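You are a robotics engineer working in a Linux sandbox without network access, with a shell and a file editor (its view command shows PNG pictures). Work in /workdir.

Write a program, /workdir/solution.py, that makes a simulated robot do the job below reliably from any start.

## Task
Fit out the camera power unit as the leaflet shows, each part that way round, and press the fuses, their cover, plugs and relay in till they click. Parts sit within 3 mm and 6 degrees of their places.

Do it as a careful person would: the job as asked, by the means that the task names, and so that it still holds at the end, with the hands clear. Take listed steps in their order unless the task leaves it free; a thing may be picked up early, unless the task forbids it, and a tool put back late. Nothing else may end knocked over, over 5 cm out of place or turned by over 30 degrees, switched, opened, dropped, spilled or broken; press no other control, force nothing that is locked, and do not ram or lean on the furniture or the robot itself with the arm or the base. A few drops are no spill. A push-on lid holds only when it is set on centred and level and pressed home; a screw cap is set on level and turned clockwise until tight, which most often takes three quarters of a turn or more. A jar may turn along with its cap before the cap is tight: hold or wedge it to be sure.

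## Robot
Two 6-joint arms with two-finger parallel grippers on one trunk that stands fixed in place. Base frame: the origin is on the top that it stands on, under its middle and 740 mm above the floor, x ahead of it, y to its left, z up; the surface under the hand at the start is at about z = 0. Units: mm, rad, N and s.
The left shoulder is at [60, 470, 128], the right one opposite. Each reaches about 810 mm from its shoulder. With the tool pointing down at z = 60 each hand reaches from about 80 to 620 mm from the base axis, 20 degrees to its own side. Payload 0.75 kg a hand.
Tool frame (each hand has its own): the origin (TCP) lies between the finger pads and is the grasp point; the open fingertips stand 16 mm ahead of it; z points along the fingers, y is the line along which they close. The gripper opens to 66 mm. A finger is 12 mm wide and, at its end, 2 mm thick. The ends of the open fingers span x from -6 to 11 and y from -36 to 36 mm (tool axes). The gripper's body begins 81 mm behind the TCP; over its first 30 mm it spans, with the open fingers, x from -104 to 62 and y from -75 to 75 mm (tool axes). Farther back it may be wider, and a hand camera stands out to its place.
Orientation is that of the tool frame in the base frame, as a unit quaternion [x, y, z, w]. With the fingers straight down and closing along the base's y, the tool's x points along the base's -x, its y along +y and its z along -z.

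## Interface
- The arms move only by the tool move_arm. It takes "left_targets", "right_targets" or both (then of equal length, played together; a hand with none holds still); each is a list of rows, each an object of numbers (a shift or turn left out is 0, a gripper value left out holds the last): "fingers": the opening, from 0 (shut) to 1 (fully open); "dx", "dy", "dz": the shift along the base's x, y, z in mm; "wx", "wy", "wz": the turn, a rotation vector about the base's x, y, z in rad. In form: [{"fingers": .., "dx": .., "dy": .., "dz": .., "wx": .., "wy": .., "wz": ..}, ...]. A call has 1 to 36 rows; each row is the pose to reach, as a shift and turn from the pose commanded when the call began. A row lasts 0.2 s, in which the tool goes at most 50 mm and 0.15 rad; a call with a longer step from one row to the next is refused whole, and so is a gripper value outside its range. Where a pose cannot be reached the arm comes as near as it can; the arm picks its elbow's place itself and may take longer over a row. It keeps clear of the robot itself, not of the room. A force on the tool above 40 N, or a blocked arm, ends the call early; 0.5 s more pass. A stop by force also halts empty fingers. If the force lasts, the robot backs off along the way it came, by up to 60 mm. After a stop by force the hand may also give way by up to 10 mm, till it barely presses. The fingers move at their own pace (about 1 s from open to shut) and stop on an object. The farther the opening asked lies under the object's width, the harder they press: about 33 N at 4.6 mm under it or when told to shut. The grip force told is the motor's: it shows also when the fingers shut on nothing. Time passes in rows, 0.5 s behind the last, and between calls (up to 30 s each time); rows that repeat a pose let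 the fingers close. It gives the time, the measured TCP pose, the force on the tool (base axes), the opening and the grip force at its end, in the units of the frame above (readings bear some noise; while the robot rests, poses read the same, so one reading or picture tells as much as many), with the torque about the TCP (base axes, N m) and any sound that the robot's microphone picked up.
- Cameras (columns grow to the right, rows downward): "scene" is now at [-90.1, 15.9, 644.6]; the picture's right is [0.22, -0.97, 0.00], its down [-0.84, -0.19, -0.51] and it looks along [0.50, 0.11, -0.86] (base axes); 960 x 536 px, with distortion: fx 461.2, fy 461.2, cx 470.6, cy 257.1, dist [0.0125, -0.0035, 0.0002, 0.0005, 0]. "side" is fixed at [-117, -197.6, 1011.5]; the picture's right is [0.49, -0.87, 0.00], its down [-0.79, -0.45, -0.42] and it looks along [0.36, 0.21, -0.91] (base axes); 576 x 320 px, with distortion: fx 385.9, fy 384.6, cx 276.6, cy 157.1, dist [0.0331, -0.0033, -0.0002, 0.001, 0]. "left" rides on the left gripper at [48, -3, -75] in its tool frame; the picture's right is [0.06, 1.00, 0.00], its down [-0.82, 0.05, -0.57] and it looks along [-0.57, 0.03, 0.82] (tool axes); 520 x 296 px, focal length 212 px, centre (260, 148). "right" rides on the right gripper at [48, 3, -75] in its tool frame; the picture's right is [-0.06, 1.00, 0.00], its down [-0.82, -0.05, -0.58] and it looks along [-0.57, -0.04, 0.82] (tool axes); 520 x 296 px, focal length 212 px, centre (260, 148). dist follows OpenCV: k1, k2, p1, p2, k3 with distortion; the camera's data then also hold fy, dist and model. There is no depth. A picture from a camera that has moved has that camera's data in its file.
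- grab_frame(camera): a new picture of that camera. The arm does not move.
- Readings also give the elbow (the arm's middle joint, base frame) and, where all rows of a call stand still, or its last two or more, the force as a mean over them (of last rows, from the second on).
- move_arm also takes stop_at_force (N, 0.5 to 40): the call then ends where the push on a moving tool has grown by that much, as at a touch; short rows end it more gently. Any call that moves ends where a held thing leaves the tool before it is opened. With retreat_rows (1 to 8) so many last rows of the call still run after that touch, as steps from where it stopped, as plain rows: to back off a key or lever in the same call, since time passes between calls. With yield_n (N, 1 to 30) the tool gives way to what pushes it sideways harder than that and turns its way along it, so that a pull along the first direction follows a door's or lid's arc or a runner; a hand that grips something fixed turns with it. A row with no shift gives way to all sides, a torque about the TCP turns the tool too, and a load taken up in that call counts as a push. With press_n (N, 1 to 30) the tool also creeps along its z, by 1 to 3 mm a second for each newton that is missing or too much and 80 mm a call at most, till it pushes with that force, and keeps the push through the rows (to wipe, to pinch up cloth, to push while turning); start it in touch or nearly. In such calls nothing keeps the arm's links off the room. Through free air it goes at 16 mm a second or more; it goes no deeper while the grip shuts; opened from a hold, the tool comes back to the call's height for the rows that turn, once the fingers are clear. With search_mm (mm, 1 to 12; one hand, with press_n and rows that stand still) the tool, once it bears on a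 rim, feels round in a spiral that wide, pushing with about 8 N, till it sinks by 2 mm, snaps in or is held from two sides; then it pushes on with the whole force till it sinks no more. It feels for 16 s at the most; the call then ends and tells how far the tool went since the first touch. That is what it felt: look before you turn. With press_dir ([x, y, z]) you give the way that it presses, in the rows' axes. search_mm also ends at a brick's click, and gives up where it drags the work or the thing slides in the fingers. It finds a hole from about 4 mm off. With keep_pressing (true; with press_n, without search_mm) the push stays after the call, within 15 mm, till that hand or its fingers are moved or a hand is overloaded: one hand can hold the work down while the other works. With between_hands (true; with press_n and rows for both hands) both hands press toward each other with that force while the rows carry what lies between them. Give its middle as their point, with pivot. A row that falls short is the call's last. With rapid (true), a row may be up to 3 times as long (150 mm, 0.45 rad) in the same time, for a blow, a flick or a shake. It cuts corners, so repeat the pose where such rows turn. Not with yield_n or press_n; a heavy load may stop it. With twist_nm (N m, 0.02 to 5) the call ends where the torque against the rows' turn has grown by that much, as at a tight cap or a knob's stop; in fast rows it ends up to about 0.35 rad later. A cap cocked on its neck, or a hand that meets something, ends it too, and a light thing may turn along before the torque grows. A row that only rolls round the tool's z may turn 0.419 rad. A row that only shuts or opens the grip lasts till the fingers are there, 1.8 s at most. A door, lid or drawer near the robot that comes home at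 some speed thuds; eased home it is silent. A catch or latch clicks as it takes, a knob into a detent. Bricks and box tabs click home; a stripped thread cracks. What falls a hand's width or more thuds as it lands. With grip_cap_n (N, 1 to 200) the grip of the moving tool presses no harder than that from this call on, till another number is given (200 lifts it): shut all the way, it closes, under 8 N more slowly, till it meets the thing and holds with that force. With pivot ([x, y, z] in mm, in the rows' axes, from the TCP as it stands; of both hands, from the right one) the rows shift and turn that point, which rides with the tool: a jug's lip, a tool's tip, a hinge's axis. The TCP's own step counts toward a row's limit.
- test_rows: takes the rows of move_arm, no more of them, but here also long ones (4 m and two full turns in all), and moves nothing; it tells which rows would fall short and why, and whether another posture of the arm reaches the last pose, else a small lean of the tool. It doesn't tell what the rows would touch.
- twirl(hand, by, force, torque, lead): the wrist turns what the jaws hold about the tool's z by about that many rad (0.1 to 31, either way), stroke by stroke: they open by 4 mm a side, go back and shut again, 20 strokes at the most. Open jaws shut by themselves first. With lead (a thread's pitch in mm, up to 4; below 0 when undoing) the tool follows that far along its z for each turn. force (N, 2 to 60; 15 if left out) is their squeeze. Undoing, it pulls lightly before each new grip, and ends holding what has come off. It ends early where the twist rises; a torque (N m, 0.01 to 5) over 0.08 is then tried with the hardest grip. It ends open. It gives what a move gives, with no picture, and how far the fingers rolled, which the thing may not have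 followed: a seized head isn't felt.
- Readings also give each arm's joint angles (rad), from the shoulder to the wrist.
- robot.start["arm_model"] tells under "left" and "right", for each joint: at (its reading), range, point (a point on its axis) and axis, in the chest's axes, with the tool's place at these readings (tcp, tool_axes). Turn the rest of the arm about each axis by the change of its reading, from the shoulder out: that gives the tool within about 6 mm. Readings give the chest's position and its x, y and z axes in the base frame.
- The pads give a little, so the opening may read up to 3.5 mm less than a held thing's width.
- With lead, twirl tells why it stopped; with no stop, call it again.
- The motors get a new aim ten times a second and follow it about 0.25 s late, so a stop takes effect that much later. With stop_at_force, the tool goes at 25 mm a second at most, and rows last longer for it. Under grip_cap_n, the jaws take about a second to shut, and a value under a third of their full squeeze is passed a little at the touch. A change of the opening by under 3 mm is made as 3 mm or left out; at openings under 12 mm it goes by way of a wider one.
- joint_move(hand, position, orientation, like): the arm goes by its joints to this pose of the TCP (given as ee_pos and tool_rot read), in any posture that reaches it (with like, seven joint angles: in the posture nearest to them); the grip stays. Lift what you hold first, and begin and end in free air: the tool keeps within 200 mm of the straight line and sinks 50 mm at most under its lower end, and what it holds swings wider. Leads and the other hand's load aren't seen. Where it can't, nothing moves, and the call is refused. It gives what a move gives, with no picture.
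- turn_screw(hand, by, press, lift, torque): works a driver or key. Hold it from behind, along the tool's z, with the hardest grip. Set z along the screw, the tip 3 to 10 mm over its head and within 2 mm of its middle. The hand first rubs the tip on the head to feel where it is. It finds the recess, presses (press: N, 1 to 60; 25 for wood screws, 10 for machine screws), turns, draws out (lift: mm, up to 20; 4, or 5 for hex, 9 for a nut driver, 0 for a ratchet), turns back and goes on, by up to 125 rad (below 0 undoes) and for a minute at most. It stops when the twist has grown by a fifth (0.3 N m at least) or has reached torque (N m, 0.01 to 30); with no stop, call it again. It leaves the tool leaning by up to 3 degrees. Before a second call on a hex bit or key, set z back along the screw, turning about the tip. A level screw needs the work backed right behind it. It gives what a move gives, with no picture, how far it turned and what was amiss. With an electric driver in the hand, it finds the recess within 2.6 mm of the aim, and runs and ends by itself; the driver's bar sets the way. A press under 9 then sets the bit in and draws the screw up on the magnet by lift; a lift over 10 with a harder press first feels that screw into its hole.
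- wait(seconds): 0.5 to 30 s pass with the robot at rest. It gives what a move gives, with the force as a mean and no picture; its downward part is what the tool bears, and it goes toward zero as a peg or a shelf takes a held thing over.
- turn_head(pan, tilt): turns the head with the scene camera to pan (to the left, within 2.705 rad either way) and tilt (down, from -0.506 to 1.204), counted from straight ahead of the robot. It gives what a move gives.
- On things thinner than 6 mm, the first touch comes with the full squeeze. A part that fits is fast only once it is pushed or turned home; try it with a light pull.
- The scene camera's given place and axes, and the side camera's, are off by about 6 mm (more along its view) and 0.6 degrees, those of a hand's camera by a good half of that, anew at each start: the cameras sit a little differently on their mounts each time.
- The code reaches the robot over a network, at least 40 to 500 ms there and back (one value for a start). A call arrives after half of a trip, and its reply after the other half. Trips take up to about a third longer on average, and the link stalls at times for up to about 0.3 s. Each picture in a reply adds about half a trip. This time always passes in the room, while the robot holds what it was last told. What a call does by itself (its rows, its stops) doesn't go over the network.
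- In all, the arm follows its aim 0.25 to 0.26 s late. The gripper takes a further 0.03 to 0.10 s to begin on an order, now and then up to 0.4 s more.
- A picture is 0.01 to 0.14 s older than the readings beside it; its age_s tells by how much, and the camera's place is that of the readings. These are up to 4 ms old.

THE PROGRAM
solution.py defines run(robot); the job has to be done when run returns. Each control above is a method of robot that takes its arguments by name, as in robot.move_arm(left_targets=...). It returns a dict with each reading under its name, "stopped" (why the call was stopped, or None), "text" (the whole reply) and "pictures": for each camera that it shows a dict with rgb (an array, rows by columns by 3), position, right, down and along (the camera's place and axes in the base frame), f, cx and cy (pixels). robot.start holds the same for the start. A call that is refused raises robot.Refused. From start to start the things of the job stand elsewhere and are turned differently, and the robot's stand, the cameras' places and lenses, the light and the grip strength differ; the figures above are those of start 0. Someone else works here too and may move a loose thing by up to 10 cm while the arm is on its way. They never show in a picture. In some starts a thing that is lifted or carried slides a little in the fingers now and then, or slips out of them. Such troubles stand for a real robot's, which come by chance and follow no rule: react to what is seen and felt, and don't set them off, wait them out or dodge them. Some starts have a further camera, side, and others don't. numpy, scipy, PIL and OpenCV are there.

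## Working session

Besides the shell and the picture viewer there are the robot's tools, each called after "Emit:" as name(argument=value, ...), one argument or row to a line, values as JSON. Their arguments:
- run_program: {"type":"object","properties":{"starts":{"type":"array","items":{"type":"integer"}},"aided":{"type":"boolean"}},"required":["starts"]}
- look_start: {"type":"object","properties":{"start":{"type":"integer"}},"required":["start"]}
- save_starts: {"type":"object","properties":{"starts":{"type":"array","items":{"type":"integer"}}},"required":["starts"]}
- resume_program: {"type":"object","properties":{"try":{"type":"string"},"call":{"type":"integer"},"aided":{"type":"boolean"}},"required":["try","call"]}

Start 0 reads:
clock: 0.0
left_ee_pos: [310.3, 171.6, 282.2]
left_tool_rot: [0.001, 1.0, 0.004, -0.003]
left_wrist_force: [-0.9, 0.7, -1.1]
left_ft_torque: [0.07, 0.01, -0.04]
left_finger_gap: 65.9
left_finger_force: 0.2
left_joint angles: [0.874, 0.133, 0.0, 1.222, 0.0, 1.799, 0.871]
left_elbow: [123.0, 394.0, 418.0]
right_ee_pos: [335.6, -112.8, 244.5]
right_tool_rot: [-0.001, 1.0, -0.004, -0.003]
right_wrist_force: [-0.8, -0.6, 0.7]
right_ft_torque: [-0.02, 0.02, -0.04]
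right_finger_gap: 65.9
right_finger_force: 0.0
right_joint angles: [0.915, 0.349, 0.0, 1.037, 0.0, 1.766, 0.911]
right_elbow: [156.9, -344.0, 388.9]
chest position: [-0.0, 0.1, 127.8]
chest axes: [[1.0, 0.0, 0.0], [0.0, 1.0, 0.0], [0.0, 0.0, 1.0]]
head pan, tilt: [0.223, 1.038]
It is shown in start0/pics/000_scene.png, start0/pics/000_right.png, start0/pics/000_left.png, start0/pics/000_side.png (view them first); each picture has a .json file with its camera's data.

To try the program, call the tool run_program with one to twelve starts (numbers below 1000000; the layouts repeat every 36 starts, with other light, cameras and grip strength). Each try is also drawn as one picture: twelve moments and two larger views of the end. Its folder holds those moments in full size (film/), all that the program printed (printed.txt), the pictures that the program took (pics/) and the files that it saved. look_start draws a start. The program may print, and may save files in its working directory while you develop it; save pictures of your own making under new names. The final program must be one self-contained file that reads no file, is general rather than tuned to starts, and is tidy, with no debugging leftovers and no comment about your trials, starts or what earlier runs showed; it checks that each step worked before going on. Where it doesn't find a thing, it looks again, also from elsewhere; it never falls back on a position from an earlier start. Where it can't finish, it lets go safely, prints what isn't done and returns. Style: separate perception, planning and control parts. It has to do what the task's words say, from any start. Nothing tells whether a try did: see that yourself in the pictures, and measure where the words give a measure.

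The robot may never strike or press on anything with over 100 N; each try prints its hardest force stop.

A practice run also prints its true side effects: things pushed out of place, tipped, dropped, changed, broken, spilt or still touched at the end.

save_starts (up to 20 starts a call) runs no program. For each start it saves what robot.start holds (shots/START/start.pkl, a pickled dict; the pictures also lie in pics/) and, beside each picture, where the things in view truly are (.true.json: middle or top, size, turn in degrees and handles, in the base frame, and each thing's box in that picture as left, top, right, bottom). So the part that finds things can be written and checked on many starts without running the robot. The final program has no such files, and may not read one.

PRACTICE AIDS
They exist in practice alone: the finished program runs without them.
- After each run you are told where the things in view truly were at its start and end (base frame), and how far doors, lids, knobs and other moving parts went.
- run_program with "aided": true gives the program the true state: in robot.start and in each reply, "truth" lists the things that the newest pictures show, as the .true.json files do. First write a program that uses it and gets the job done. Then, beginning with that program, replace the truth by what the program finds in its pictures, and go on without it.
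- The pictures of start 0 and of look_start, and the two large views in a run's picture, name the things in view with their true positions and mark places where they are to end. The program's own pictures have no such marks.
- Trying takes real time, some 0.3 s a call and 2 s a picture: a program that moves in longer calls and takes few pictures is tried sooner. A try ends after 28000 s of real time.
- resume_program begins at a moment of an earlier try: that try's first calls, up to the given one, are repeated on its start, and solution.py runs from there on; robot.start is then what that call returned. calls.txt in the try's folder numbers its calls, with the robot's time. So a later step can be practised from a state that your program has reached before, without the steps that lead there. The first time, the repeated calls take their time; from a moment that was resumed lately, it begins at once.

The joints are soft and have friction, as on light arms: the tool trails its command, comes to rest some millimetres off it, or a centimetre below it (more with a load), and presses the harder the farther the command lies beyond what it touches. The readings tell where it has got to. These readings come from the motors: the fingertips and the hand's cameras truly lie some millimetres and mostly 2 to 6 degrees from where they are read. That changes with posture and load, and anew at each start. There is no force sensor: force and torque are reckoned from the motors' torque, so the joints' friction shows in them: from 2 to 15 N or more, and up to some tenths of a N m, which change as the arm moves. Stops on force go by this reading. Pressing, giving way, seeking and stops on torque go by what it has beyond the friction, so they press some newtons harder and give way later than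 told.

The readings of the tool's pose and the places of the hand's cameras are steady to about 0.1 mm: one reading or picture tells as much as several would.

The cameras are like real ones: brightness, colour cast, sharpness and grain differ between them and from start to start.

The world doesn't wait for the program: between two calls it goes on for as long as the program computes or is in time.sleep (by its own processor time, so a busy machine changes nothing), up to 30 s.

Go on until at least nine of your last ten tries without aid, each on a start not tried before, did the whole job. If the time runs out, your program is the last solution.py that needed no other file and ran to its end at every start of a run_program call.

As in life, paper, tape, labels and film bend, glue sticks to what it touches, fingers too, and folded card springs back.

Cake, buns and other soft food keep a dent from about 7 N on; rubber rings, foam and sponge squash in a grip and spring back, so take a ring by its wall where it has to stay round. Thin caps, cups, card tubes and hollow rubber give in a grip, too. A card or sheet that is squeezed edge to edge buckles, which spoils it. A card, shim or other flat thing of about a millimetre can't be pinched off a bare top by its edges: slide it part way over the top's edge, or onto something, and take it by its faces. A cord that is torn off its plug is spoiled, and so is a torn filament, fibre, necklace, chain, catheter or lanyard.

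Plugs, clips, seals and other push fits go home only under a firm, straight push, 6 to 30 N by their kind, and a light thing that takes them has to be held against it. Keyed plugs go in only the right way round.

```bash
cd /workdir; ls -laR . | head -100; nproc; free -g; python3 -c "import cv2, scipy, numpy; print(cv2.__version__, scipy.__version__, numpy.__version__)"; python3 --version
```

```text
.:
total 16
drwxr-xr-x  4 agent agent 4096 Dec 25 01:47 .
drwxr-xr-x 22 root  root  4096 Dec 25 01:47 ..
drwxr-xr-x  2 agent agent 4096 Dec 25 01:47 pics
drwxr-xr-x  3 agent agent 4096 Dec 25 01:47 start0

./pics:
total 8
drwxr-xr-x 2 agent agent 4096 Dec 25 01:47 .
drwxr-xr-x 4 agent agent 4096 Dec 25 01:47 ..

./start0:
total 12
drwxr-xr-x 3 agent agent 4096 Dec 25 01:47 .
drwxr-xr-x 4 agent agent 4096 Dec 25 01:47 ..
drwxr-xr-x 2 agent agent 4096 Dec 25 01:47 pics

./start0/pics:
total 1504
drwxr-xr-x 2 agent agent   4096 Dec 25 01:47 .
drwxr-xr-x 3 agent agent   4096 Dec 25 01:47 ..
-rw-r--r-- 1 agent agent    193 Jan  1  1970 000_left.json
-rw-r--r-- 1 agent agent 220081 Jan  1  1970 000_left.png
-rw-r--r-- 1 agent agent    196 Jan  1  1970 000_right.json
-rw-r--r-- 1 agent agent 251091 Jan  1  1970 000_right.png
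-rw-r--r-- 1 agent agent    270 Jan  1  1970 000_scene.json
-rw-r--r-- 1 agent agent 739063 Jan  1  1970 000_scene.png
-rw-r--r-- 1 agent agent    275 Jan  1  1970 000_side.json
-rw-r--r-- 1 agent agent 298901 Jan  1  1970 000_side.png
2
               total        used        free      shared  buff/cache   available
Mem:               3           0           3           0           0           3
Swap:              0           0           0
4.12.0 1.16.1 2.3.5
Python 3.13.15
```

View /workdir/start0/pics/000_scene.png

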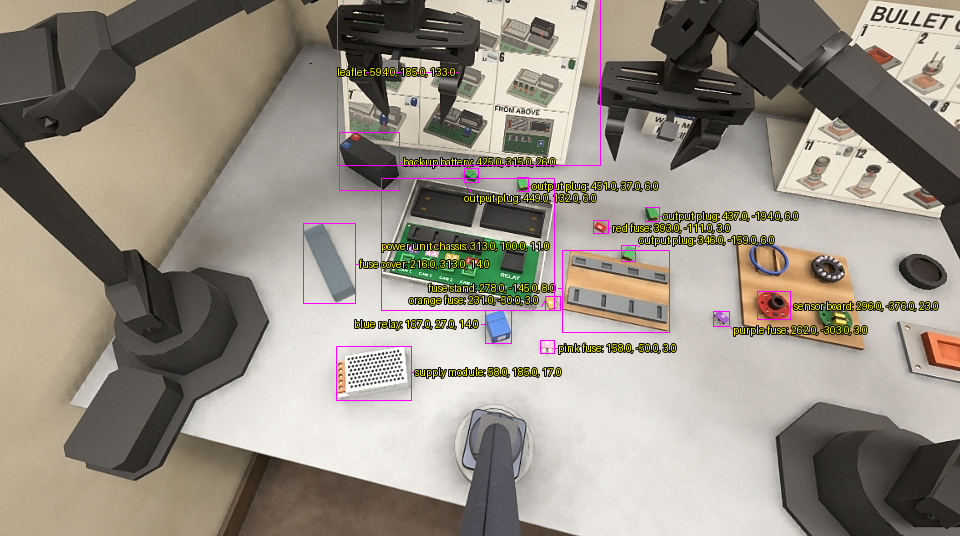

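View /workdir/start0/pics/000_right.png

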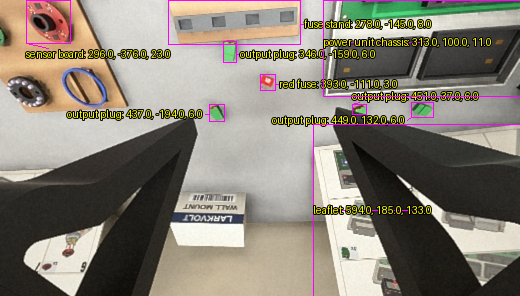

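View /workdir/start0/pics/000_left.png

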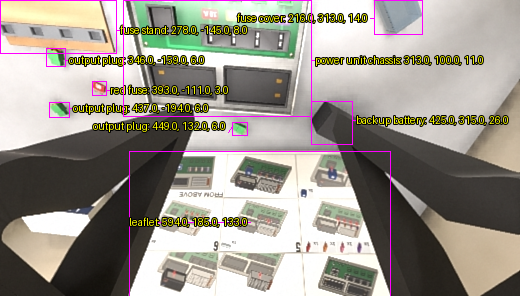

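View /workdir/start0/pics/000_side.png

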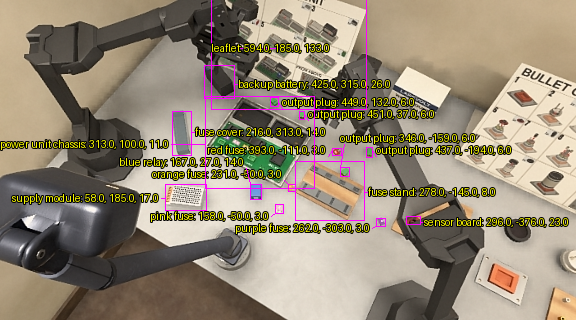

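Emit:
save_starts(
  starts=[0,1,2,3,4,5,6,7,8,9,10,11,12,13,14,15,16,17,18,19],
)

```text
shots/0: start.pkl, pics/000_scene.true.json, pics/000_right.true.json, pics/000_left.true.json, pics/000_side.true.json
shots/1: start.pkl, pics/000_scene.true.json, pics/000_right.true.json, pics/000_left.true.json, pics/000_side.true.json
shots/2: start.pkl, pics/000_scene.true.json, pics/000_right.true.json, pics/000_left.true.json, pics/000_side.true.json
shots/3: start.pkl, pics/000_scene.true.json, pics/000_right.true.json, pics/000_left.true.json, pics/000_side.true.json
shots/4: start.pkl, pics/000_scene.true.json, pics/000_right.true.json, pics/000_left.true.json, pics/000_side.true.json
shots/5: start.pkl, pics/000_scene.true.json, pics/000_right.true.json, pics/000_left.true.json, pics/000_side.true.json
shots/6: start.pkl, pics/000_scene.true.json, pics/000_right.true.json, pics/000_left.true.json, pics/000_side.true.json
shots/7: start.pkl, pics/000_scene.true.json, pics/000_right.true.json, pics/000_left.true.json, pics/000_side.true.json
shots/8: start.pkl, pics/000_scene.true.json, pics/000_right.true.json, pics/000_left.true.json, pics/000_side.true.json
shots/9: start.pkl, pics/000_scene.true.json, pics/000_right.true.json, pics/000_left.true.json, pics/000_side.true.json
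shots/10: start.pkl, pics/000_scene.true.json, pics/000_right.true.json, pics/000_left.true.json, pics/000_side.true.json
shots/11: start.pkl, pics/000_scene.true.json, pics/000_right.true.json, pics/000_left.true.json, pics/000_side.true.json
shots/12: start.pkl, pics/000_scene.true.json, pics/000_right.true.json, pics/000_left.true.json, pics/000_side.true.json
shots/13: start.pkl, pics/000_scene.true.json, pics/000_right.true.json, pics/000_left.true.json, pics/000_side.true.json
shots/14: start.pkl, pics/000_scene.true.json, pics/000_right.true.json, pics/000_left.true.json, pics/000_side.true.json
shots/15: start.pkl, pics/000_scene.true.json, pics/000_right.true.json, pics/000_left.true.json, pics/000_side.true.json
shots/16: start.pkl, pics/000_scene.true.json, pics/000_right.true.json, pics/000_left.true.json, pics/000_side.true.json
shots/17: start.pkl, pics/000_scene.true.json, pics/000_right.true.json, pics/000_left.true.json, pics/000_side.true.json
shots/18: start.pkl, pics/000_scene.true.json, pics/000_right.true.json, pics/000_left.true.json, pics/000_side.true.json
shots/19: start.pkl, pics/000_scene.true.json, pics/000_right.true.json, pics/000_left.true.json, pics/000_side.true.json
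```

```bash
cd /workdir; cat start0/pics/*.json; ls -R shots | head -40
```

```text
{"position": [263.0, 167.9, 357.4], "right": [-0.0581, 0.9983, 0.01], "down": [0.8197, 0.0419, 0.5712], "along": [0.5698, 0.0414, -0.8208], "f": 211.6, "cx": 260.0, "cy": 148.0, "age_s": 0.025}{"position": [288.3, -108.9, 319.2], "right": [0.0584, 0.9982, -0.0091], "down": [0.82, -0.0428, 0.5707], "along": [0.5693, -0.0408, -0.8211], "f": 211.6, "cx": 260.0, "cy": 148.0, "age_s": 0.018}{"position": [-90.1, 15.9, 644.6], "right": [0.2222, -0.975, 0.0], "down": [-0.8398, -0.1914, -0.508], "along": [0.4953, 0.1129, -0.8613], "f": 461.2, "cx": 470.6, "cy": 257.1, "fy": 461.2, "dist": [0.0125, -0.0035, 0.0002, 0.0005, 0], "model": "radial", "age_s": 0.028}{"position": [-117.0, -197.6, 1011.5], "right": [0.494, -0.8695, 0.0], "down": [-0.7895, -0.4486, -0.4188], "along": [0.3641, 0.2069, -0.9081], "f": 385.9, "cx": 276.6, "cy": 157.1, "fy": 384.6, "dist": [0.0331, -0.0033, -0.0002, 0.001, 0], "model": "radial", "age_s": 0.024}shots:
0
1
10
11
12
13
14
15
16
17
18
19
2
3
4
5
6
7
8
9

shots/0:
pics
start.pkl

shots/0/pics:
000_left.json
000_left.png
000_left.true.json
000_right.json
000_right.png
000_right.true.json
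000_scene.json
000_scene.png
000_scene.true.json
000_side.json
000_side.png
000_side.true.json
```

```bash
cd /workdir; python3 -c "
import json,pickle
d=json.load(open('shots/0/pics/000_scene.true.json'))
print(type(d))
for t in (d if isinstance(d,list) else d.items()): print(t)
s=pickle.load(open('shots/0/start.pkl','rb'))
for k,v in s.items():
    if k!='pictures': print(k,':',v)
print({k:list(v.keys()) for k,v in s['pictures'].items()})
"
```

```text
<class 'dict'>
('time_s', 0.0)
('things', [{'name': 'supply module', 'centre': [58.0, 185.0, 17.0], 'size': [99.0, 52.0, 34.0], 'yaw': -68.0, 'tilt': 0, 'foot_top_z': [0.0, 34.0], 'box': [336, 346, 411, 400]}, {'name': 'backup battery', 'centre': [425.0, 315.0, 26.0], 'size': [97.0, 43.0, 52.0], 'yaw': 66.0, 'tilt': 0, 'foot_top_z': [0.0, 52.0], 'box': [339, 132, 399, 190]}, {'name': 'purple fuse', 'centre': [262.0, -303.0, 3.0], 'size': [5.0, 19.0, 19.0], 'yaw': 141.0, 'tilt': 90, 'foot_top_z': [0.0, 5.0], 'box': [713, 311, 729, 326]}, {'name': 'pink fuse', 'centre': [158.0, -50.0, 3.0], 'size': [5.0, 19.0, 19.0], 'yaw': -170.0, 'tilt': 90, 'foot_top_z': [0.0, 5.0], 'box': [540, 340, 554, 353]}, {'name': 'orange fuse', 'centre': [231.0, -50.0, 3.0], 'size': [5.0, 19.0, 19.0], 'yaw': -62.0, 'tilt': 90, 'foot_top_z': [0.0, 5.0], 'box': [545, 296, 560, 310]}, {'name': 'red fuse', 'centre': [393.0, -111.0, 3.0], 'size': [5.0, 19.0, 19.0], 'yaw': -25.0, 'tilt': 90, 'foot_top_z': [0.0, 5.0], 'box': [593, 220, 608, 233]}, {'name': 'output plug', 'centre': [449.0, 132.0, 6.0], 'size': [16.0, 12.0, 23.0], 'yaw': 156.0, 'tilt': 90, 'foot_top_z': [0.0, 12.0], 'box': [464, 168, 478, 182]}, {'name': 'output plug', 'centre': [346.0, -159.0, 6.0], 'size': [16.0, 12.0, 23.0], 'yaw': -103.0, 'tilt': 90, 'foot_top_z': [0.0, 12.0], 'box':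 [621, 245, 635, 261]}, {'name': 'output plug', 'centre': [451.0, 37.0, 6.0], 'size': [16.0, 12.0, 23.0], 'yaw': -66.0, 'tilt': 90, 'foot_top_z': [0.0, 12.0], 'box': [517, 177, 528, 191]}, {'name': 'output plug', 'centre': [437.0, -194.0, 6.0], 'size': [16.0, 12.0, 23.0], 'yaw': -71.0, 'tilt': 90, 'foot_top_z': [0.0, 12.0], 'box': [645, 207, 659, 221]}, {'name': 'blue relay', 'centre': [167.0, 27.0, 14.0], 'size': [28.0, 28.0, 36.0], 'yaw': 30.0, 'tilt': 90, 'foot_top_z': [0.0, 28.0], 'box': [485, 310, 511, 343]}, {'name': 'fuse cover', 'centre': [216.0, 313.0, 14.0], 'size': [133.0, 34.0, 28.0], 'yaw': -138.0, 'tilt': 0, 'foot_top_z': [0.0, 28.0], 'box': [303, 223, 355, 303]}, {'name': 'fuse stand', 'centre': [278.0, -145.0, 8.0], 'size': [160.0, 110.0, 15.0], 'yaw': -90.0, 'tilt': 0, 'foot_top_z': [0.0, 15.0], 'box': [562, 250, 669, 332]}, {'name': 'power unit chassis', 'centre': [313.0, 100.0, 11.0], 'size': [250.0, 200.0, 23.0], 'yaw': -90.0, 'tilt': 0, 'foot_top_z': [0.0, 23.0], 'box': [381, 178, 554, 310]}, {'name': 'leaflet', 'centre': [594.0, 185.0, 133.0], 'size': [420.0, 193.0, 265.0], 'yaw': -85.0, 'tilt': 0, 'foot_top_z': [0.0, 265.0], 'box': [337, -24, 600, 165]}, {'name': 'sensor board', 'centre': [296.0, -376.0, 23.0], 'size': [46.0, 46.0, 14.0], 'yaw': -90.0, 'tilt': 0, 'foot_top_z': [16.0, 30.0], 'box': [757, 291, 790, 319]}])
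stopped : None
text : clock: 0.0
left_ee_pos: [310.3, 171.6, 282.2]
left_tool_rot: [0.001, 1.0, 0.004, -0.003]
left_wrist_force: [-0.9, 0.7, -1.1]
left_ft_torque: [0.07, 0.01, -0.04]
left_finger_gap: 65.9
left_finger_force: 0.2
left_joint angles: [0.874, 0.133, 0.0, 1.222, 0.0, 1.799, 0.871]
left_elbow: [123.0, 394.0, 418.0]
right_ee_pos: [335.6, -112.8, 244.5]
right_tool_rot: [-0.001, 1.0, -0.004, -0.003]
right_wrist_force: [-0.8, -0.6, 0.7]
right_ft_torque: [-0.02, 0.02, -0.04]
right_finger_gap: 65.9
right_finger_force: 0.0
right_joint angles: [0.915, 0.349, 0.0, 1.037, 0.0, 1.766, 0.911]
right_elbow: [156.9, -344.0, 388.9]
chest position: [-0.0, 0.1, 127.8]
chest axes: [[1.0, 0.0, 0.0], [0.0, 1.0, 0.0], [0.0, 0.0, 1.0]]
head pan, tilt: [0.223, 1.038]
clock : 0.0
left_ee_pos : [310.3, 171.6, 282.2]
left_tool_rot : [0.001, 1.0, 0.004, -0.003]
left_wrist_force : [-0.9, 0.7, -1.1]
left_ft_torque : [0.07, 0.01, -0.04]
left_finger_gap : 65.9
left_finger_force : 0.2
left_joint angles : [0.874, 0.133, 0.0, 1.222, 0.0, 1.799, 0.871]
left_elbow : [123.0, 394.0, 418.0]
right_ee_pos : [335.6, -112.8, 244.5]
right_tool_rot : [-0.001, 1.0, -0.004, -0.003]
right_wrist_force : [-0.8, -0.6, 0.7]
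right_ft_torque : [-0.02, 0.02, -0.04]
right_finger_gap : 65.9
right_finger_force : 0.0
right_joint angles : [0.915, 0.349, 0.0, 1.037, 0.0, 1.766, 0.911]
right_elbow : [156.9, -344.0, 388.9]
chest position : [-0.0, 0.1, 127.8]
chest axes : [[1.0, 0.0, 0.0], [0.0, 1.0, 0.0], [0.0, 0.0, 1.0]]
head pan, tilt : [0.223, 1.038]
arm_model : {'left': {'at': [0.87354, 0.13282, 0.0, 1.22156, -0.0007, 1.79856, 0.87092], 'range': [[-3.05433, 3.05433], [-1.81514, 1.22173], [0.0, 0.0], [0.03491, 3.10669], [-3.05433, 3.05433], [-1.8326, 2.19911], [-3.05433, 3.05433]], 'point': [[60.0, 470.0, -48.0], [60.0, 470.0, 0.0], [60.0, 470.0, 0.0], [123.4, 394.3, 289.5], [248.8, 244.5, 332.4], [311.6, 169.7, 353.9], [310.8, 170.6, 249.2]], 'axis': [[0.0, 0.0, -1.0], [0.7666, 0.6421, 0.0], [0.0, 0.0, 0.0], [0.7666, 0.6421, 0.0], [-0.6271, 0.7487, -0.2147], [0.7665, 0.6422, 0.0007], [0.0068, -0.0092, 0.9999]], 'slides': [False, False, False, False, False, False, False], 'tcp': [310.3, 171.5, 154.2], 'tool_axes': [[-1.0, 0.0017, 0.006], [0.0018, 1.0, 0.0092], [-0.006, 0.0092, -0.9999]]}, 'right': {'at': [0.91368, 0.34976, 0.0, 1.0369, 0.0, 1.76662, 0.91176], 'range': [[-3.05433, 3.05433], [-1.81514, 1.22173], [0.0, 0.0], [0.03491, 3.10669], [-3.05433, 3.05433], [-1.8326, 2.19911], [-3.05433, 3.05433]], 'point': [[60.0, -470.0, -48.0], [60.0, -470.0, 0.0], [60.0, -470.0, 0.0], [157.0, -344.3, 261.5], [277.1, -188.6, 298.1], [337.1, -110.8, 316.4], [336.3, -111.8, 211.6]], 'axis': [[0.0, 0.0, 1.0], [-0.7918, 0.6108, 0.0], [0.0, 0.0, 0.0], [-0.7918, 0.6108, 0.0], [0.6005, 0.7784, 0.183], [-0.7918, 0.6108, 0.0], [-0.0072, -0.0094, -0.9999]], 'slides': [False, False, False, False, False, False, False], 'tcp': [335.7, -112.6, 116.6], 'tool_axes': [[-1.0, -0.0012, 0.0065], [-0.0012, 1.0, -0.0094], [-0.0064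, -0.0094, -0.9999]]}}
{'scene': ['position', 'right', 'down', 'along', 'f', 'cx', 'cy', 'fy', 'dist', 'model', 'age_s', 'rgb'], 'right': ['position', 'right', 'down', 'along', 'f', 'cx', 'cy', 'age_s', 'rgb'], 'left': ['position', 'right', 'down', 'along', 'f', 'cx', 'cy', 'age_s', 'rgb'], 'side': ['position', 'right', 'down', 'along', 'f', 'cx', 'cy', 'fy', 'dist', 'model', 'age_s', 'rgb']}
```

Emit:
save_starts(
  starts=[20,21,22,23,24,25,26,27,28,29,30,31,32,33,34,35],
)

```text
shots/20: start.pkl, pics/000_scene.true.json, pics/000_right.true.json, pics/000_left.true.json, pics/000_side.true.json
shots/21: start.pkl, pics/000_scene.true.json, pics/000_right.true.json, pics/000_left.true.json, pics/000_side.true.json
shots/22: start.pkl, pics/000_scene.true.json, pics/000_right.true.json, pics/000_left.true.json, pics/000_side.true.json
shots/23: start.pkl, pics/000_scene.true.json, pics/000_right.true.json, pics/000_left.true.json, pics/000_side.true.json
shots/24: start.pkl, pics/000_scene.true.json, pics/000_right.true.json, pics/000_left.true.json, pics/000_side.true.json
shots/25: start.pkl, pics/000_scene.true.json, pics/000_right.true.json, pics/000_left.true.json, pics/000_side.true.json
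shots/26: start.pkl, pics/000_scene.true.json, pics/000_right.true.json, pics/000_left.true.json, pics/000_side.true.json
shots/27: start.pkl, pics/000_scene.true.json, pics/000_right.true.json, pics/000_left.true.json, pics/000_side.true.json
shots/28: start.pkl, pics/000_scene.true.json, pics/000_right.true.json, pics/000_left.true.json, pics/000_side.true.json
shots/29: start.pkl, pics/000_scene.true.json, pics/000_right.true.json, pics/000_left.true.json, pics/000_side.true.json
shots/30: start.pkl, pics/000_scene.true.json, pics/000_right.true.json, pics/000_left.true.json, pics/000_side.true.json
shots/31: start.pkl, pics/000_scene.true.json, pics/000_right.true.json, pics/000_left.true.json, pics/000_side.true.json
shots/32: start.pkl, pics/000_scene.true.json, pics/000_right.true.json, pics/000_left.true.json, pics/000_side.true.json
shots/33: start.pkl, pics/000_scene.true.json, pics/000_right.true.json, pics/000_left.true.json, pics/000_side.true.json
shots/34: start.pkl, pics/000_scene.true.json, pics/000_right.true.json, pics/000_left.true.json, pics/000_side.true.json
shots/35: start.pkl, pics/000_scene.true.json, pics/000_right.true.json, pics/000_left.true.json, pics/000_side.true.json
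```

View /workdir/shots/0/pics/000_scene.png

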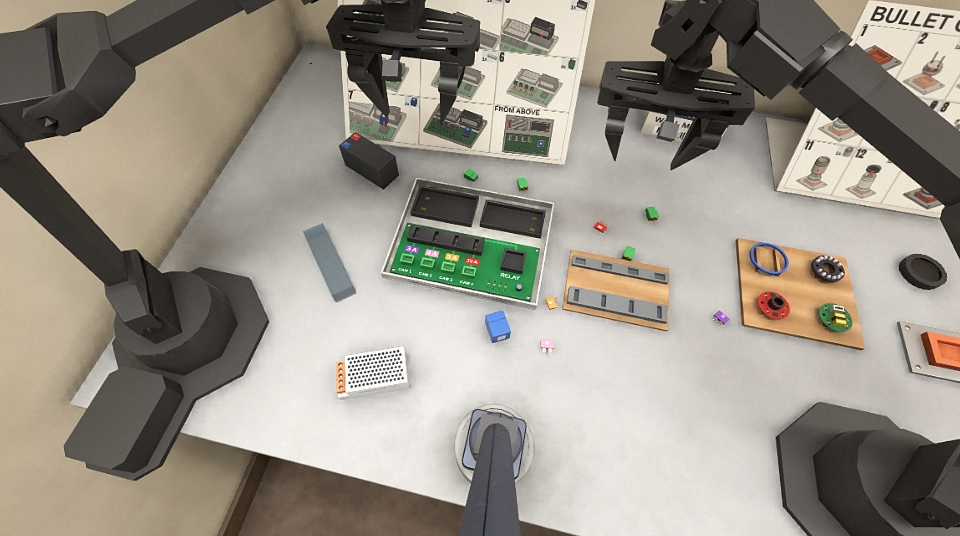

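```bash
cd /workdir; python3 -c "
import json,pickle
for s in range(36):
    d=json.load(open(f'shots/{s}/pics/000_scene.true.json'))
    st=pickle.load(open(f'shots/{s}/start.pkl','rb'))
    print('---',s, list(st['pictures']), st['head pan, tilt'], st['pictures']['scene']['position'], st['left_ee_pos'], st['right_ee_pos'])
    for t in d['things']: print('   ',t['name'],t['centre'],t['size'],t['yaw'],t['tilt'], {k:v for k,v in t.items() if k not in ('name','centre','size','yaw','tilt','box','foot_top_z')} or '')
" > layouts.txt; head -150 layouts.txt
```

```text
--- 0 ['scene', 'right', 'left', 'side'] [0.223, 1.038] [-90.1  15.9 644.6] [310.3, 171.6, 282.2] [335.6, -112.8, 244.5]
    supply module [58.0, 185.0, 17.0] [99.0, 52.0, 34.0] -68.0 0 
    backup battery [425.0, 315.0, 26.0] [97.0, 43.0, 52.0] 66.0 0 
    purple fuse [262.0, -303.0, 3.0] [5.0, 19.0, 19.0] 141.0 90 
    pink fuse [158.0, -50.0, 3.0] [5.0, 19.0, 19.0] -170.0 90 
    orange fuse [231.0, -50.0, 3.0] [5.0, 19.0, 19.0] -62.0 90 
    red fuse [393.0, -111.0, 3.0] [5.0, 19.0, 19.0] -25.0 90 
    output plug [449.0, 132.0, 6.0] [16.0, 12.0, 23.0] 156.0 90 
    output plug [346.0, -159.0, 6.0] [16.0, 12.0, 23.0] -103.0 90 
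    output plug [451.0, 37.0, 6.0] [16.0, 12.0, 23.0] -66.0 90 
    output plug [437.0, -194.0, 6.0] [16.0, 12.0, 23.0] -71.0 90 
    blue relay [167.0, 27.0, 14.0] [28.0, 28.0, 36.0] 30.0 90 
    fuse cover [216.0, 313.0, 14.0] [133.0, 34.0, 28.0] -138.0 0 
    fuse stand [278.0, -145.0, 8.0] [160.0, 110.0, 15.0] -90.0 0 
    power unit chassis [313.0, 100.0, 11.0] [250.0, 200.0, 23.0] -90.0 0 
    leaflet [594.0, 185.0, 133.0] [420.0, 193.0, 265.0] -85.0 0 
    sensor board [296.0, -376.0, 23.0] [46.0, 46.0, 14.0] -90.0 0 
--- 1 ['scene', 'right', 'left', 'side'] [0.351, 1.068] [-96.1  23.4 645. ] [344.9, 83.0, 240.4] [355.6, -220.3, 238.5]
    supply module [250.0, 389.0, 17.0] [99.0, 52.0, 34.0] 155.0 0 
    backup battery [125.0, 2.0, 26.0] [97.0, 43.0, 52.0] 4.0 0 
    purple fuse [481.0, -242.0, 3.0] [5.0, 19.0, 19.0] 131.0 90 
    pink fuse [249.0, -210.0, 6.0] [5.0, 19.0, 19.0] -84.0 110 
    orange fuse [361.0, -206.0, 6.0] [5.0, 19.0, 19.0] 1.0 110 
    red fuse [424.0, -159.0, 3.0] [5.0, 19.0, 19.0] -32.0 90 
    output plug [182.0, -187.0, 6.0] [16.0, 12.0, 23.0] -123.0 90 
    output plug [99.0, -121.0, 6.0] [16.0, 12.0, 23.0] -77.0 90 
    output plug [163.0, -130.0, 6.0] [16.0, 12.0, 23.0] -87.0 90 
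    output plug [524.0, -204.0, 6.0] [16.0, 12.0, 23.0] 21.0 90 
    blue relay [503.0, 165.0, 14.0] [28.0, 28.0, 36.0] 145.0 90 
    fuse cover [419.0, 331.0, 14.0] [133.0, 34.0, 28.0] -70.0 0 
    power unit chassis [313.0, 100.0, 11.0] [250.0, 200.0, 23.0] -90.0 0 
    fuse stand [302.0, -126.0, 8.0] [160.0, 110.0, 15.0] -91.0 0 
    sealing ring [380.0, -376.0, 18.0] [58.0, 58.0, 4.0] -90.0 0 
    sensor board [296.0, -376.0, 23.0] [46.0, 46.0, 14.0] -90.0 0 
--- 2 ['scene', 'right', 'left', 'side'] [0.093, 1.079] [-93.    6.3 644.3] [276.6, 314.5, 329.3] [395.9, -469.8, 204.7]
    supply module [238.0, 414.0, 17.0] [99.0, 52.0, 34.0] 153.0 0 
    backup battery [360.0, 402.0, 26.0] [97.0, 43.0, 52.0] -67.0 0 
    purple fuse [340.0, -56.0, 6.0] [5.0, 19.0, 19.0] 20.0 100 
    pink fuse [316.0, -184.0, 3.0] [5.0, 19.0, 19.0] 64.0 90 
    orange fuse [374.0, 32.0, 3.0] [5.0, 19.0, 19.0] -1.0 90 
    red fuse [139.0, 158.0, 3.0] [5.0, 19.0, 19.0] 98.0 90 
    output plug [83.0, -70.0, 6.0] [16.0, 12.0, 23.0] 88.0 90 
    output plug [70.0, 78.0, 6.0] [16.0, 12.0, 23.0] 108.0 90 
    output plug [116.0, 258.0, 6.0] [16.0, 12.0, 23.0] 17.0 90 
    output plug [75.0, 143.0, 6.0] [16.0, 12.0, 23.0] -1.0 90 
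    blue relay [378.0, -122.0, 14.0] [28.0, 28.0, 36.0] 174.0 90 
    fuse cover [515.0, 535.0, 14.0] [133.0, 34.0, 28.0] 142.0 0 
    diode ring [380.0, -364.0, 19.0] [46.0, 46.0, 6.0] -90.0 0 
    power board [296.0, -364.0, 21.0] [46.0, 46.0, 11.0] -90.0 0 
    ribbed parts board [338.0, -320.0, 8.0] [170.0, 160.0, 16.0] -90.0 0 
    tail cap [403.0, -655.0, 39.0] [58.0, 58.0, 77.0] -78.0 0 
--- 3 ['scene', 'right', 'left', 'side'] [0.295, 0.935] [-86.4  22.4 654.7] [388.3, 245.5, 210.9] [345.3, -78.0, 210.5]
    supply module [82.0, 257.0, 17.0] [99.0, 52.0, 34.0] 82.0 0 
    backup battery [358.0, 322.0, 26.0] [97.0, 43.0, 52.0] -169.0 0 
    purple fuse [172.0, -57.0, 3.0] [5.0, 19.0, 19.0] 153.0 90 
    pink fuse [455.0, -65.0, 3.0] [5.0, 19.0, 19.0] 19.0 90 
    orange fuse [381.0, -78.0, 3.0] [5.0, 19.0, 19.0] 49.0 90 
    red fuse [183.0, -131.0, 3.0] [5.0, 19.0, 19.0] 74.0 90 
    output plug [146.0, -182.0, 6.0] [16.0, 12.0, 23.0] 43.0 90 
    output plug [473.0, -109.0, 6.0] [16.0, 12.0, 23.0] -3.0 90 
    output plug [524.0, -217.0, 6.0] [16.0, 12.0, 23.0] -114.0 90 
    output plug [485.0, 172.0, 6.0] [16.0, 12.0, 23.0] 3.0 90 
    blue relay [382.0, -135.0, 14.0] [28.0, 28.0, 36.0] 104.0 90 
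    fuse cover [335.0, 417.0, 14.0] [133.0, 34.0, 28.0] -11.0 0 
    fuse stand [278.0, -145.0, 8.0] [160.0, 110.0, 15.0] -90.0 0 
    leaflet [617.0, 177.0, 133.0] [420.0, 193.0, 265.0] -91.0 0 
    power unit chassis [313.0, 100.0, 11.0] [250.0, 200.0, 23.0] -90.0 0 
    sealing ring [380.0, -376.0, 18.0] [58.0, 58.0, 4.0] -90.0 0 
--- 4 ['scene', 'right', 'left', 'side'] [0.347, 1.025] [-93.1  24.2 648.1] [349.7, 301.5, 212.3] [352.0, -39.0, 209.0]
    supply module [267.0, 350.0, 17.0] [99.0, 52.0, 34.0] 27.0 0 
    backup battery [55.0, 124.0, 26.0] [97.0, 43.0, 52.0] 117.0 0 
    purple fuse [339.0, -102.0, 3.0] [5.0, 19.0, 19.0] -79.0 90 
    pink fuse [427.0, 155.0, 3.0] [5.0, 19.0, 19.0] -83.0 90 
    orange fuse [397.0, 76.0, 3.0] [5.0, 19.0, 19.0] 127.0 90 
    red fuse [134.0, -180.0, 3.0] [5.0, 19.0, 19.0] 135.0 90 
    output plug [443.0, 36.0, 6.0] [16.0, 12.0, 23.0] -140.0 90 
    output plug [352.0, -204.0, 6.0] [16.0, 12.0, 23.0] 83.0 90 
    output plug [88.0, 34.0, 6.0] [16.0, 12.0, 23.0] -93.0 90 
    output plug [143.0, -244.0, 6.0] [16.0, 12.0, 23.0] 93.0 90 
    blue relay [459.0, -114.0, 14.0] [28.0, 28.0, 36.0] -27.0 90 
    fuse cover [408.0, 355.0, 14.0] [133.0, 34.0, 28.0] -133.0 0 
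    fuse stand [228.0, -95.0, 8.0] [160.0, 110.0, 15.0] -90.0 0 
    power unit chassis [263.0, 150.0, 11.0] [250.0, 200.0, 23.0] -90.0 0 
    leaflet [577.0, 146.0, 133.0] [420.0, 193.0, 265.0] -90.0 0 
    sealing ring [330.0, -326.0, 18.0] [58.0, 58.0, 4.0] -90.0 0 
--- 5 ['scene', 'right', 'left', 'side'] [0.595, 1.131] [-107.4   35.6  641. ] [303.2, 422.8, 291.4] [396.3, -469.7, 204.7]
    supply module [69.0, 294.0, 17.0] [99.0, 52.0, 34.0] 138.0 0 
    backup battery [303.0, 410.0, 26.0] [97.0, 43.0, 52.0] -122.0 0 
    purple fuse [298.0, 21.0, 9.0] [5.0, 19.0, 19.0] -48.0 90 
    pink fuse [286.0, -111.0, 9.0] [5.0, 19.0, 19.0] -175.0 90 
    orange fuse [101.0, 15.0, 3.0] [5.0, 19.0, 19.0] 167.0 90 
    red fuse [450.0, -33.0, 3.0] [5.0, 19.0, 19.0] -8.0 90 
    output plug [453.0, 380.0, 6.0] [16.0, 12.0, 23.0] 34.0 90 
    output plug [159.0, 253.0, 6.0] [16.0, 12.0, 23.0] 24.0 90 
    output plug [60.0, -78.0, 6.0] [16.0, 12.0, 23.0] 65.0 90 
    output plug [425.0, 10.0, 6.0] [16.0, 12.0, 23.0] 171.0 90 
    blue relay [470.0, 87.0, 14.0] [28.0, 28.0, 36.0] 113.0 90 
    fuse cover [386.0, 535.0, 14.0] [133.0, 34.0, 28.0] -89.0 0 
    diode ring [380.0, -364.0, 19.0] [46.0, 46.0, 6.0] -90.0 0 
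    power board [296.0, -364.0, 21.0] [46.0, 46.0, 11.0] -90.0 0 
    ribbed parts board [338.0, -320.0, 8.0] [170.0, 160.0, 16.0] -90.0 0 
    tail cap [403.0, -655.0, 39.0] [58.0, 58.0, 77.0] -78.0 0 
--- 6 ['scene', 'right', 'left', 'side'] [-0.047, 1.08] [-92.9  -3.2 644.3] [301.3, 187.2, 266.9] [339.0, -103.2, 211.2]
    supply module [250.0, 323.0, 17.0] [99.0, 52.0, 34.0] -51.0 0 
    backup battery [351.0, 295.0, 26.0] [97.0, 43.0, 52.0] -85.0 0 
    purple fuse [82.0, -142.0, 3.0] [5.0, 19.0, 19.0] -5.0 90 
    pink fuse [448.0, -43.0, 3.0] [5.0, 19.0, 19.0] 28.0 90 
    orange fuse [463.0, -154.0, 3.0] [5.0, 19.0, 19.0] 14.0 90 
    red fuse [413.0, -151.0, 3.0] [5.0, 19.0, 19.0] 40.0 90 
    output plug [474.0, 49.0, 6.0] [16.0, 12.0, 23.0] -15.0 90 
    output plug [371.0, -111.0, 6.0] [16.0, 12.0, 23.0] 44.0 90 
    output plug [92.0, -246.0, 6.0] [16.0, 12.0, 23.0] -101.0 90 
    output plug [174.0, -246.0, 6.0] [16.0, 12.0, 23.0] 36.0 90 
    blue relay [100.0, 43.0, 14.0] [28.0, 28.0, 36.0] 130.0 90 
    fuse cover [433.0, 457.0, 14.0] [133.0, 34.0, 28.0] 14.0 0 
    fuse stand [278.0, -145.0, 8.0] [160.0, 110.0, 15.0] -90.0 0 
    power unit chassis [313.0, 100.0, 11.0] [250.0, 200.0, 23.0] -90.0 0 
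    sealing ring [380.0, -376.0, 18.0] [58.0, 58.0, 4.0] -90.0 0 
    sensor board [296.0, -376.0, 23.0] [46.0, 46.0, 14.0] -90.0 0 
--- 7 ['scene', 'right', 'left', 'side'] [0.262, 1.056] [-93.4  17.8 645.9] [330.1, 129.7, 245.9] [324.7, -142.2, 235.2]
    supply module [120.0, 273.0, 17.0] [99.0, 52.0, 34.0] -107.0 0 
    backup battery [418.0, 314.0, 26.0] [97.0, 43.0, 52.0] 23.0 0 
    purple fuse [318.0, -47.0, 3.0] [5.0, 19.0, 19.0] -178.0 90 
    pink fuse [367.0, -101.0, 3.0] [5.0, 19.0, 19.0] 95.0 90 
    orange fuse [191.0, -191.0, 3.0] [5.0, 19.0, 19.0] 163.0 90 
    red fuse [192.0, -317.0, 3.0] [5.0, 19.0, 19.0] -138.0 90 
    output plug [419.0, -73.0, 6.0] [16.0, 12.0, 23.0] 25.0 90 
    output plug [371.0, -62.0, 6.0] [16.0, 12.0, 23.0] -26.0 90 
    output plug [127.0, -70.0, 6.0] [16.0, 12.0, 23.0] 47.0 90 
    output plug [265.0, -96.0, 12.0] [16.0, 12.0, 23.0] 70.0 90 
    blue relay [132.0, -234.0, 14.0] [28.0, 28.0, 36.0] -174.0 90 
    fuse cover [311.0, 426.0, 14.0] [133.0, 34.0, 28.0] -41.0 0 
    power unit chassis [313.0, 100.0, 11.0] [250.0, 200.0, 23.0] -90.0 0 
    fuse stand [258.0, -150.0, 8.0] [160.0, 110.0, 15.0] -88.0 0 
    sensor board [296.0, -376.0, 23.0] [46.0, 46.0, 14.0] -90.0 0 
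    sealing ring [380.0, -376.0, 18.0] [58.0, 58.0, 4.0] -90.0 0 
--- 8 ['scene', 'right', 'left', 'side'] [0.25, 1.094] [-95.8  16.3 643.3] [315.7, 162.1, 286.3] [367.7, -199.8, 211.1]
    supply module [174.0, 308.0, 17.0] [99.0, 52.0, 34.0] 161.0 0 
    backup battery [255.0, 427.0, 26.0] [97.0, 43.0, 52.0] -123.0 0 
    purple fuse [138.0, -20.0, 3.0] [5.0, 19.0, 19.0] 97.0 90 
    pink fuse [305.0, -275.0, 3.0] [5.0, 19.0, 19.0] -3.0 90 
    orange fuse [375.0, -215.0, 3.0] [5.0, 19.0, 19.0] -73.0 90 
    red fuse [175.0, 37.0, 3.0] [5.0, 19.0, 19.0] 43.0 90 
    output plug [188.0, -216.0, 6.0] [16.0, 12.0, 23.0] -170.0 90 
    output plug [447.0, -66.0, 6.0] [16.0, 12.0, 23.0] 94.0 90 
    output plug [455.0, -122.0, 6.0] [16.0, 12.0, 23.0] -26.0 90 
    output plug [495.0, 87.0, 6.0] [16.0, 12.0, 23.0] 19.0 90 
    blue relay [371.0, -296.0, 14.0] [28.0, 28.0, 36.0] 68.0 90 
    fuse cover [478.0, 260.0, 14.0] [133.0, 34.0, 28.0] 99.0 0 
    fuse stand [278.0, -145.0, 8.0] [160.0, 110.0, 15.0] -90.0 0 
```

```bash
cd /workdir; mkdir -p view; python3 -c "
import cv2,numpy as np
for k in range(0,36,6):
    ims=[cv2.imread(f'shots/{s}/pics/000_scene.png') for s in range(k,k+6)]
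    for i,im in enumerate(ims): cv2.putText(im,str(k+i),(10,30),0,1,(0,0,255),2)
    cv2.imwrite(f'view/m{k}.png',np.vstack([np.hstack(ims[i:i+2]) for i in (0,2,4)]))
"
```

```text
(no output)
```

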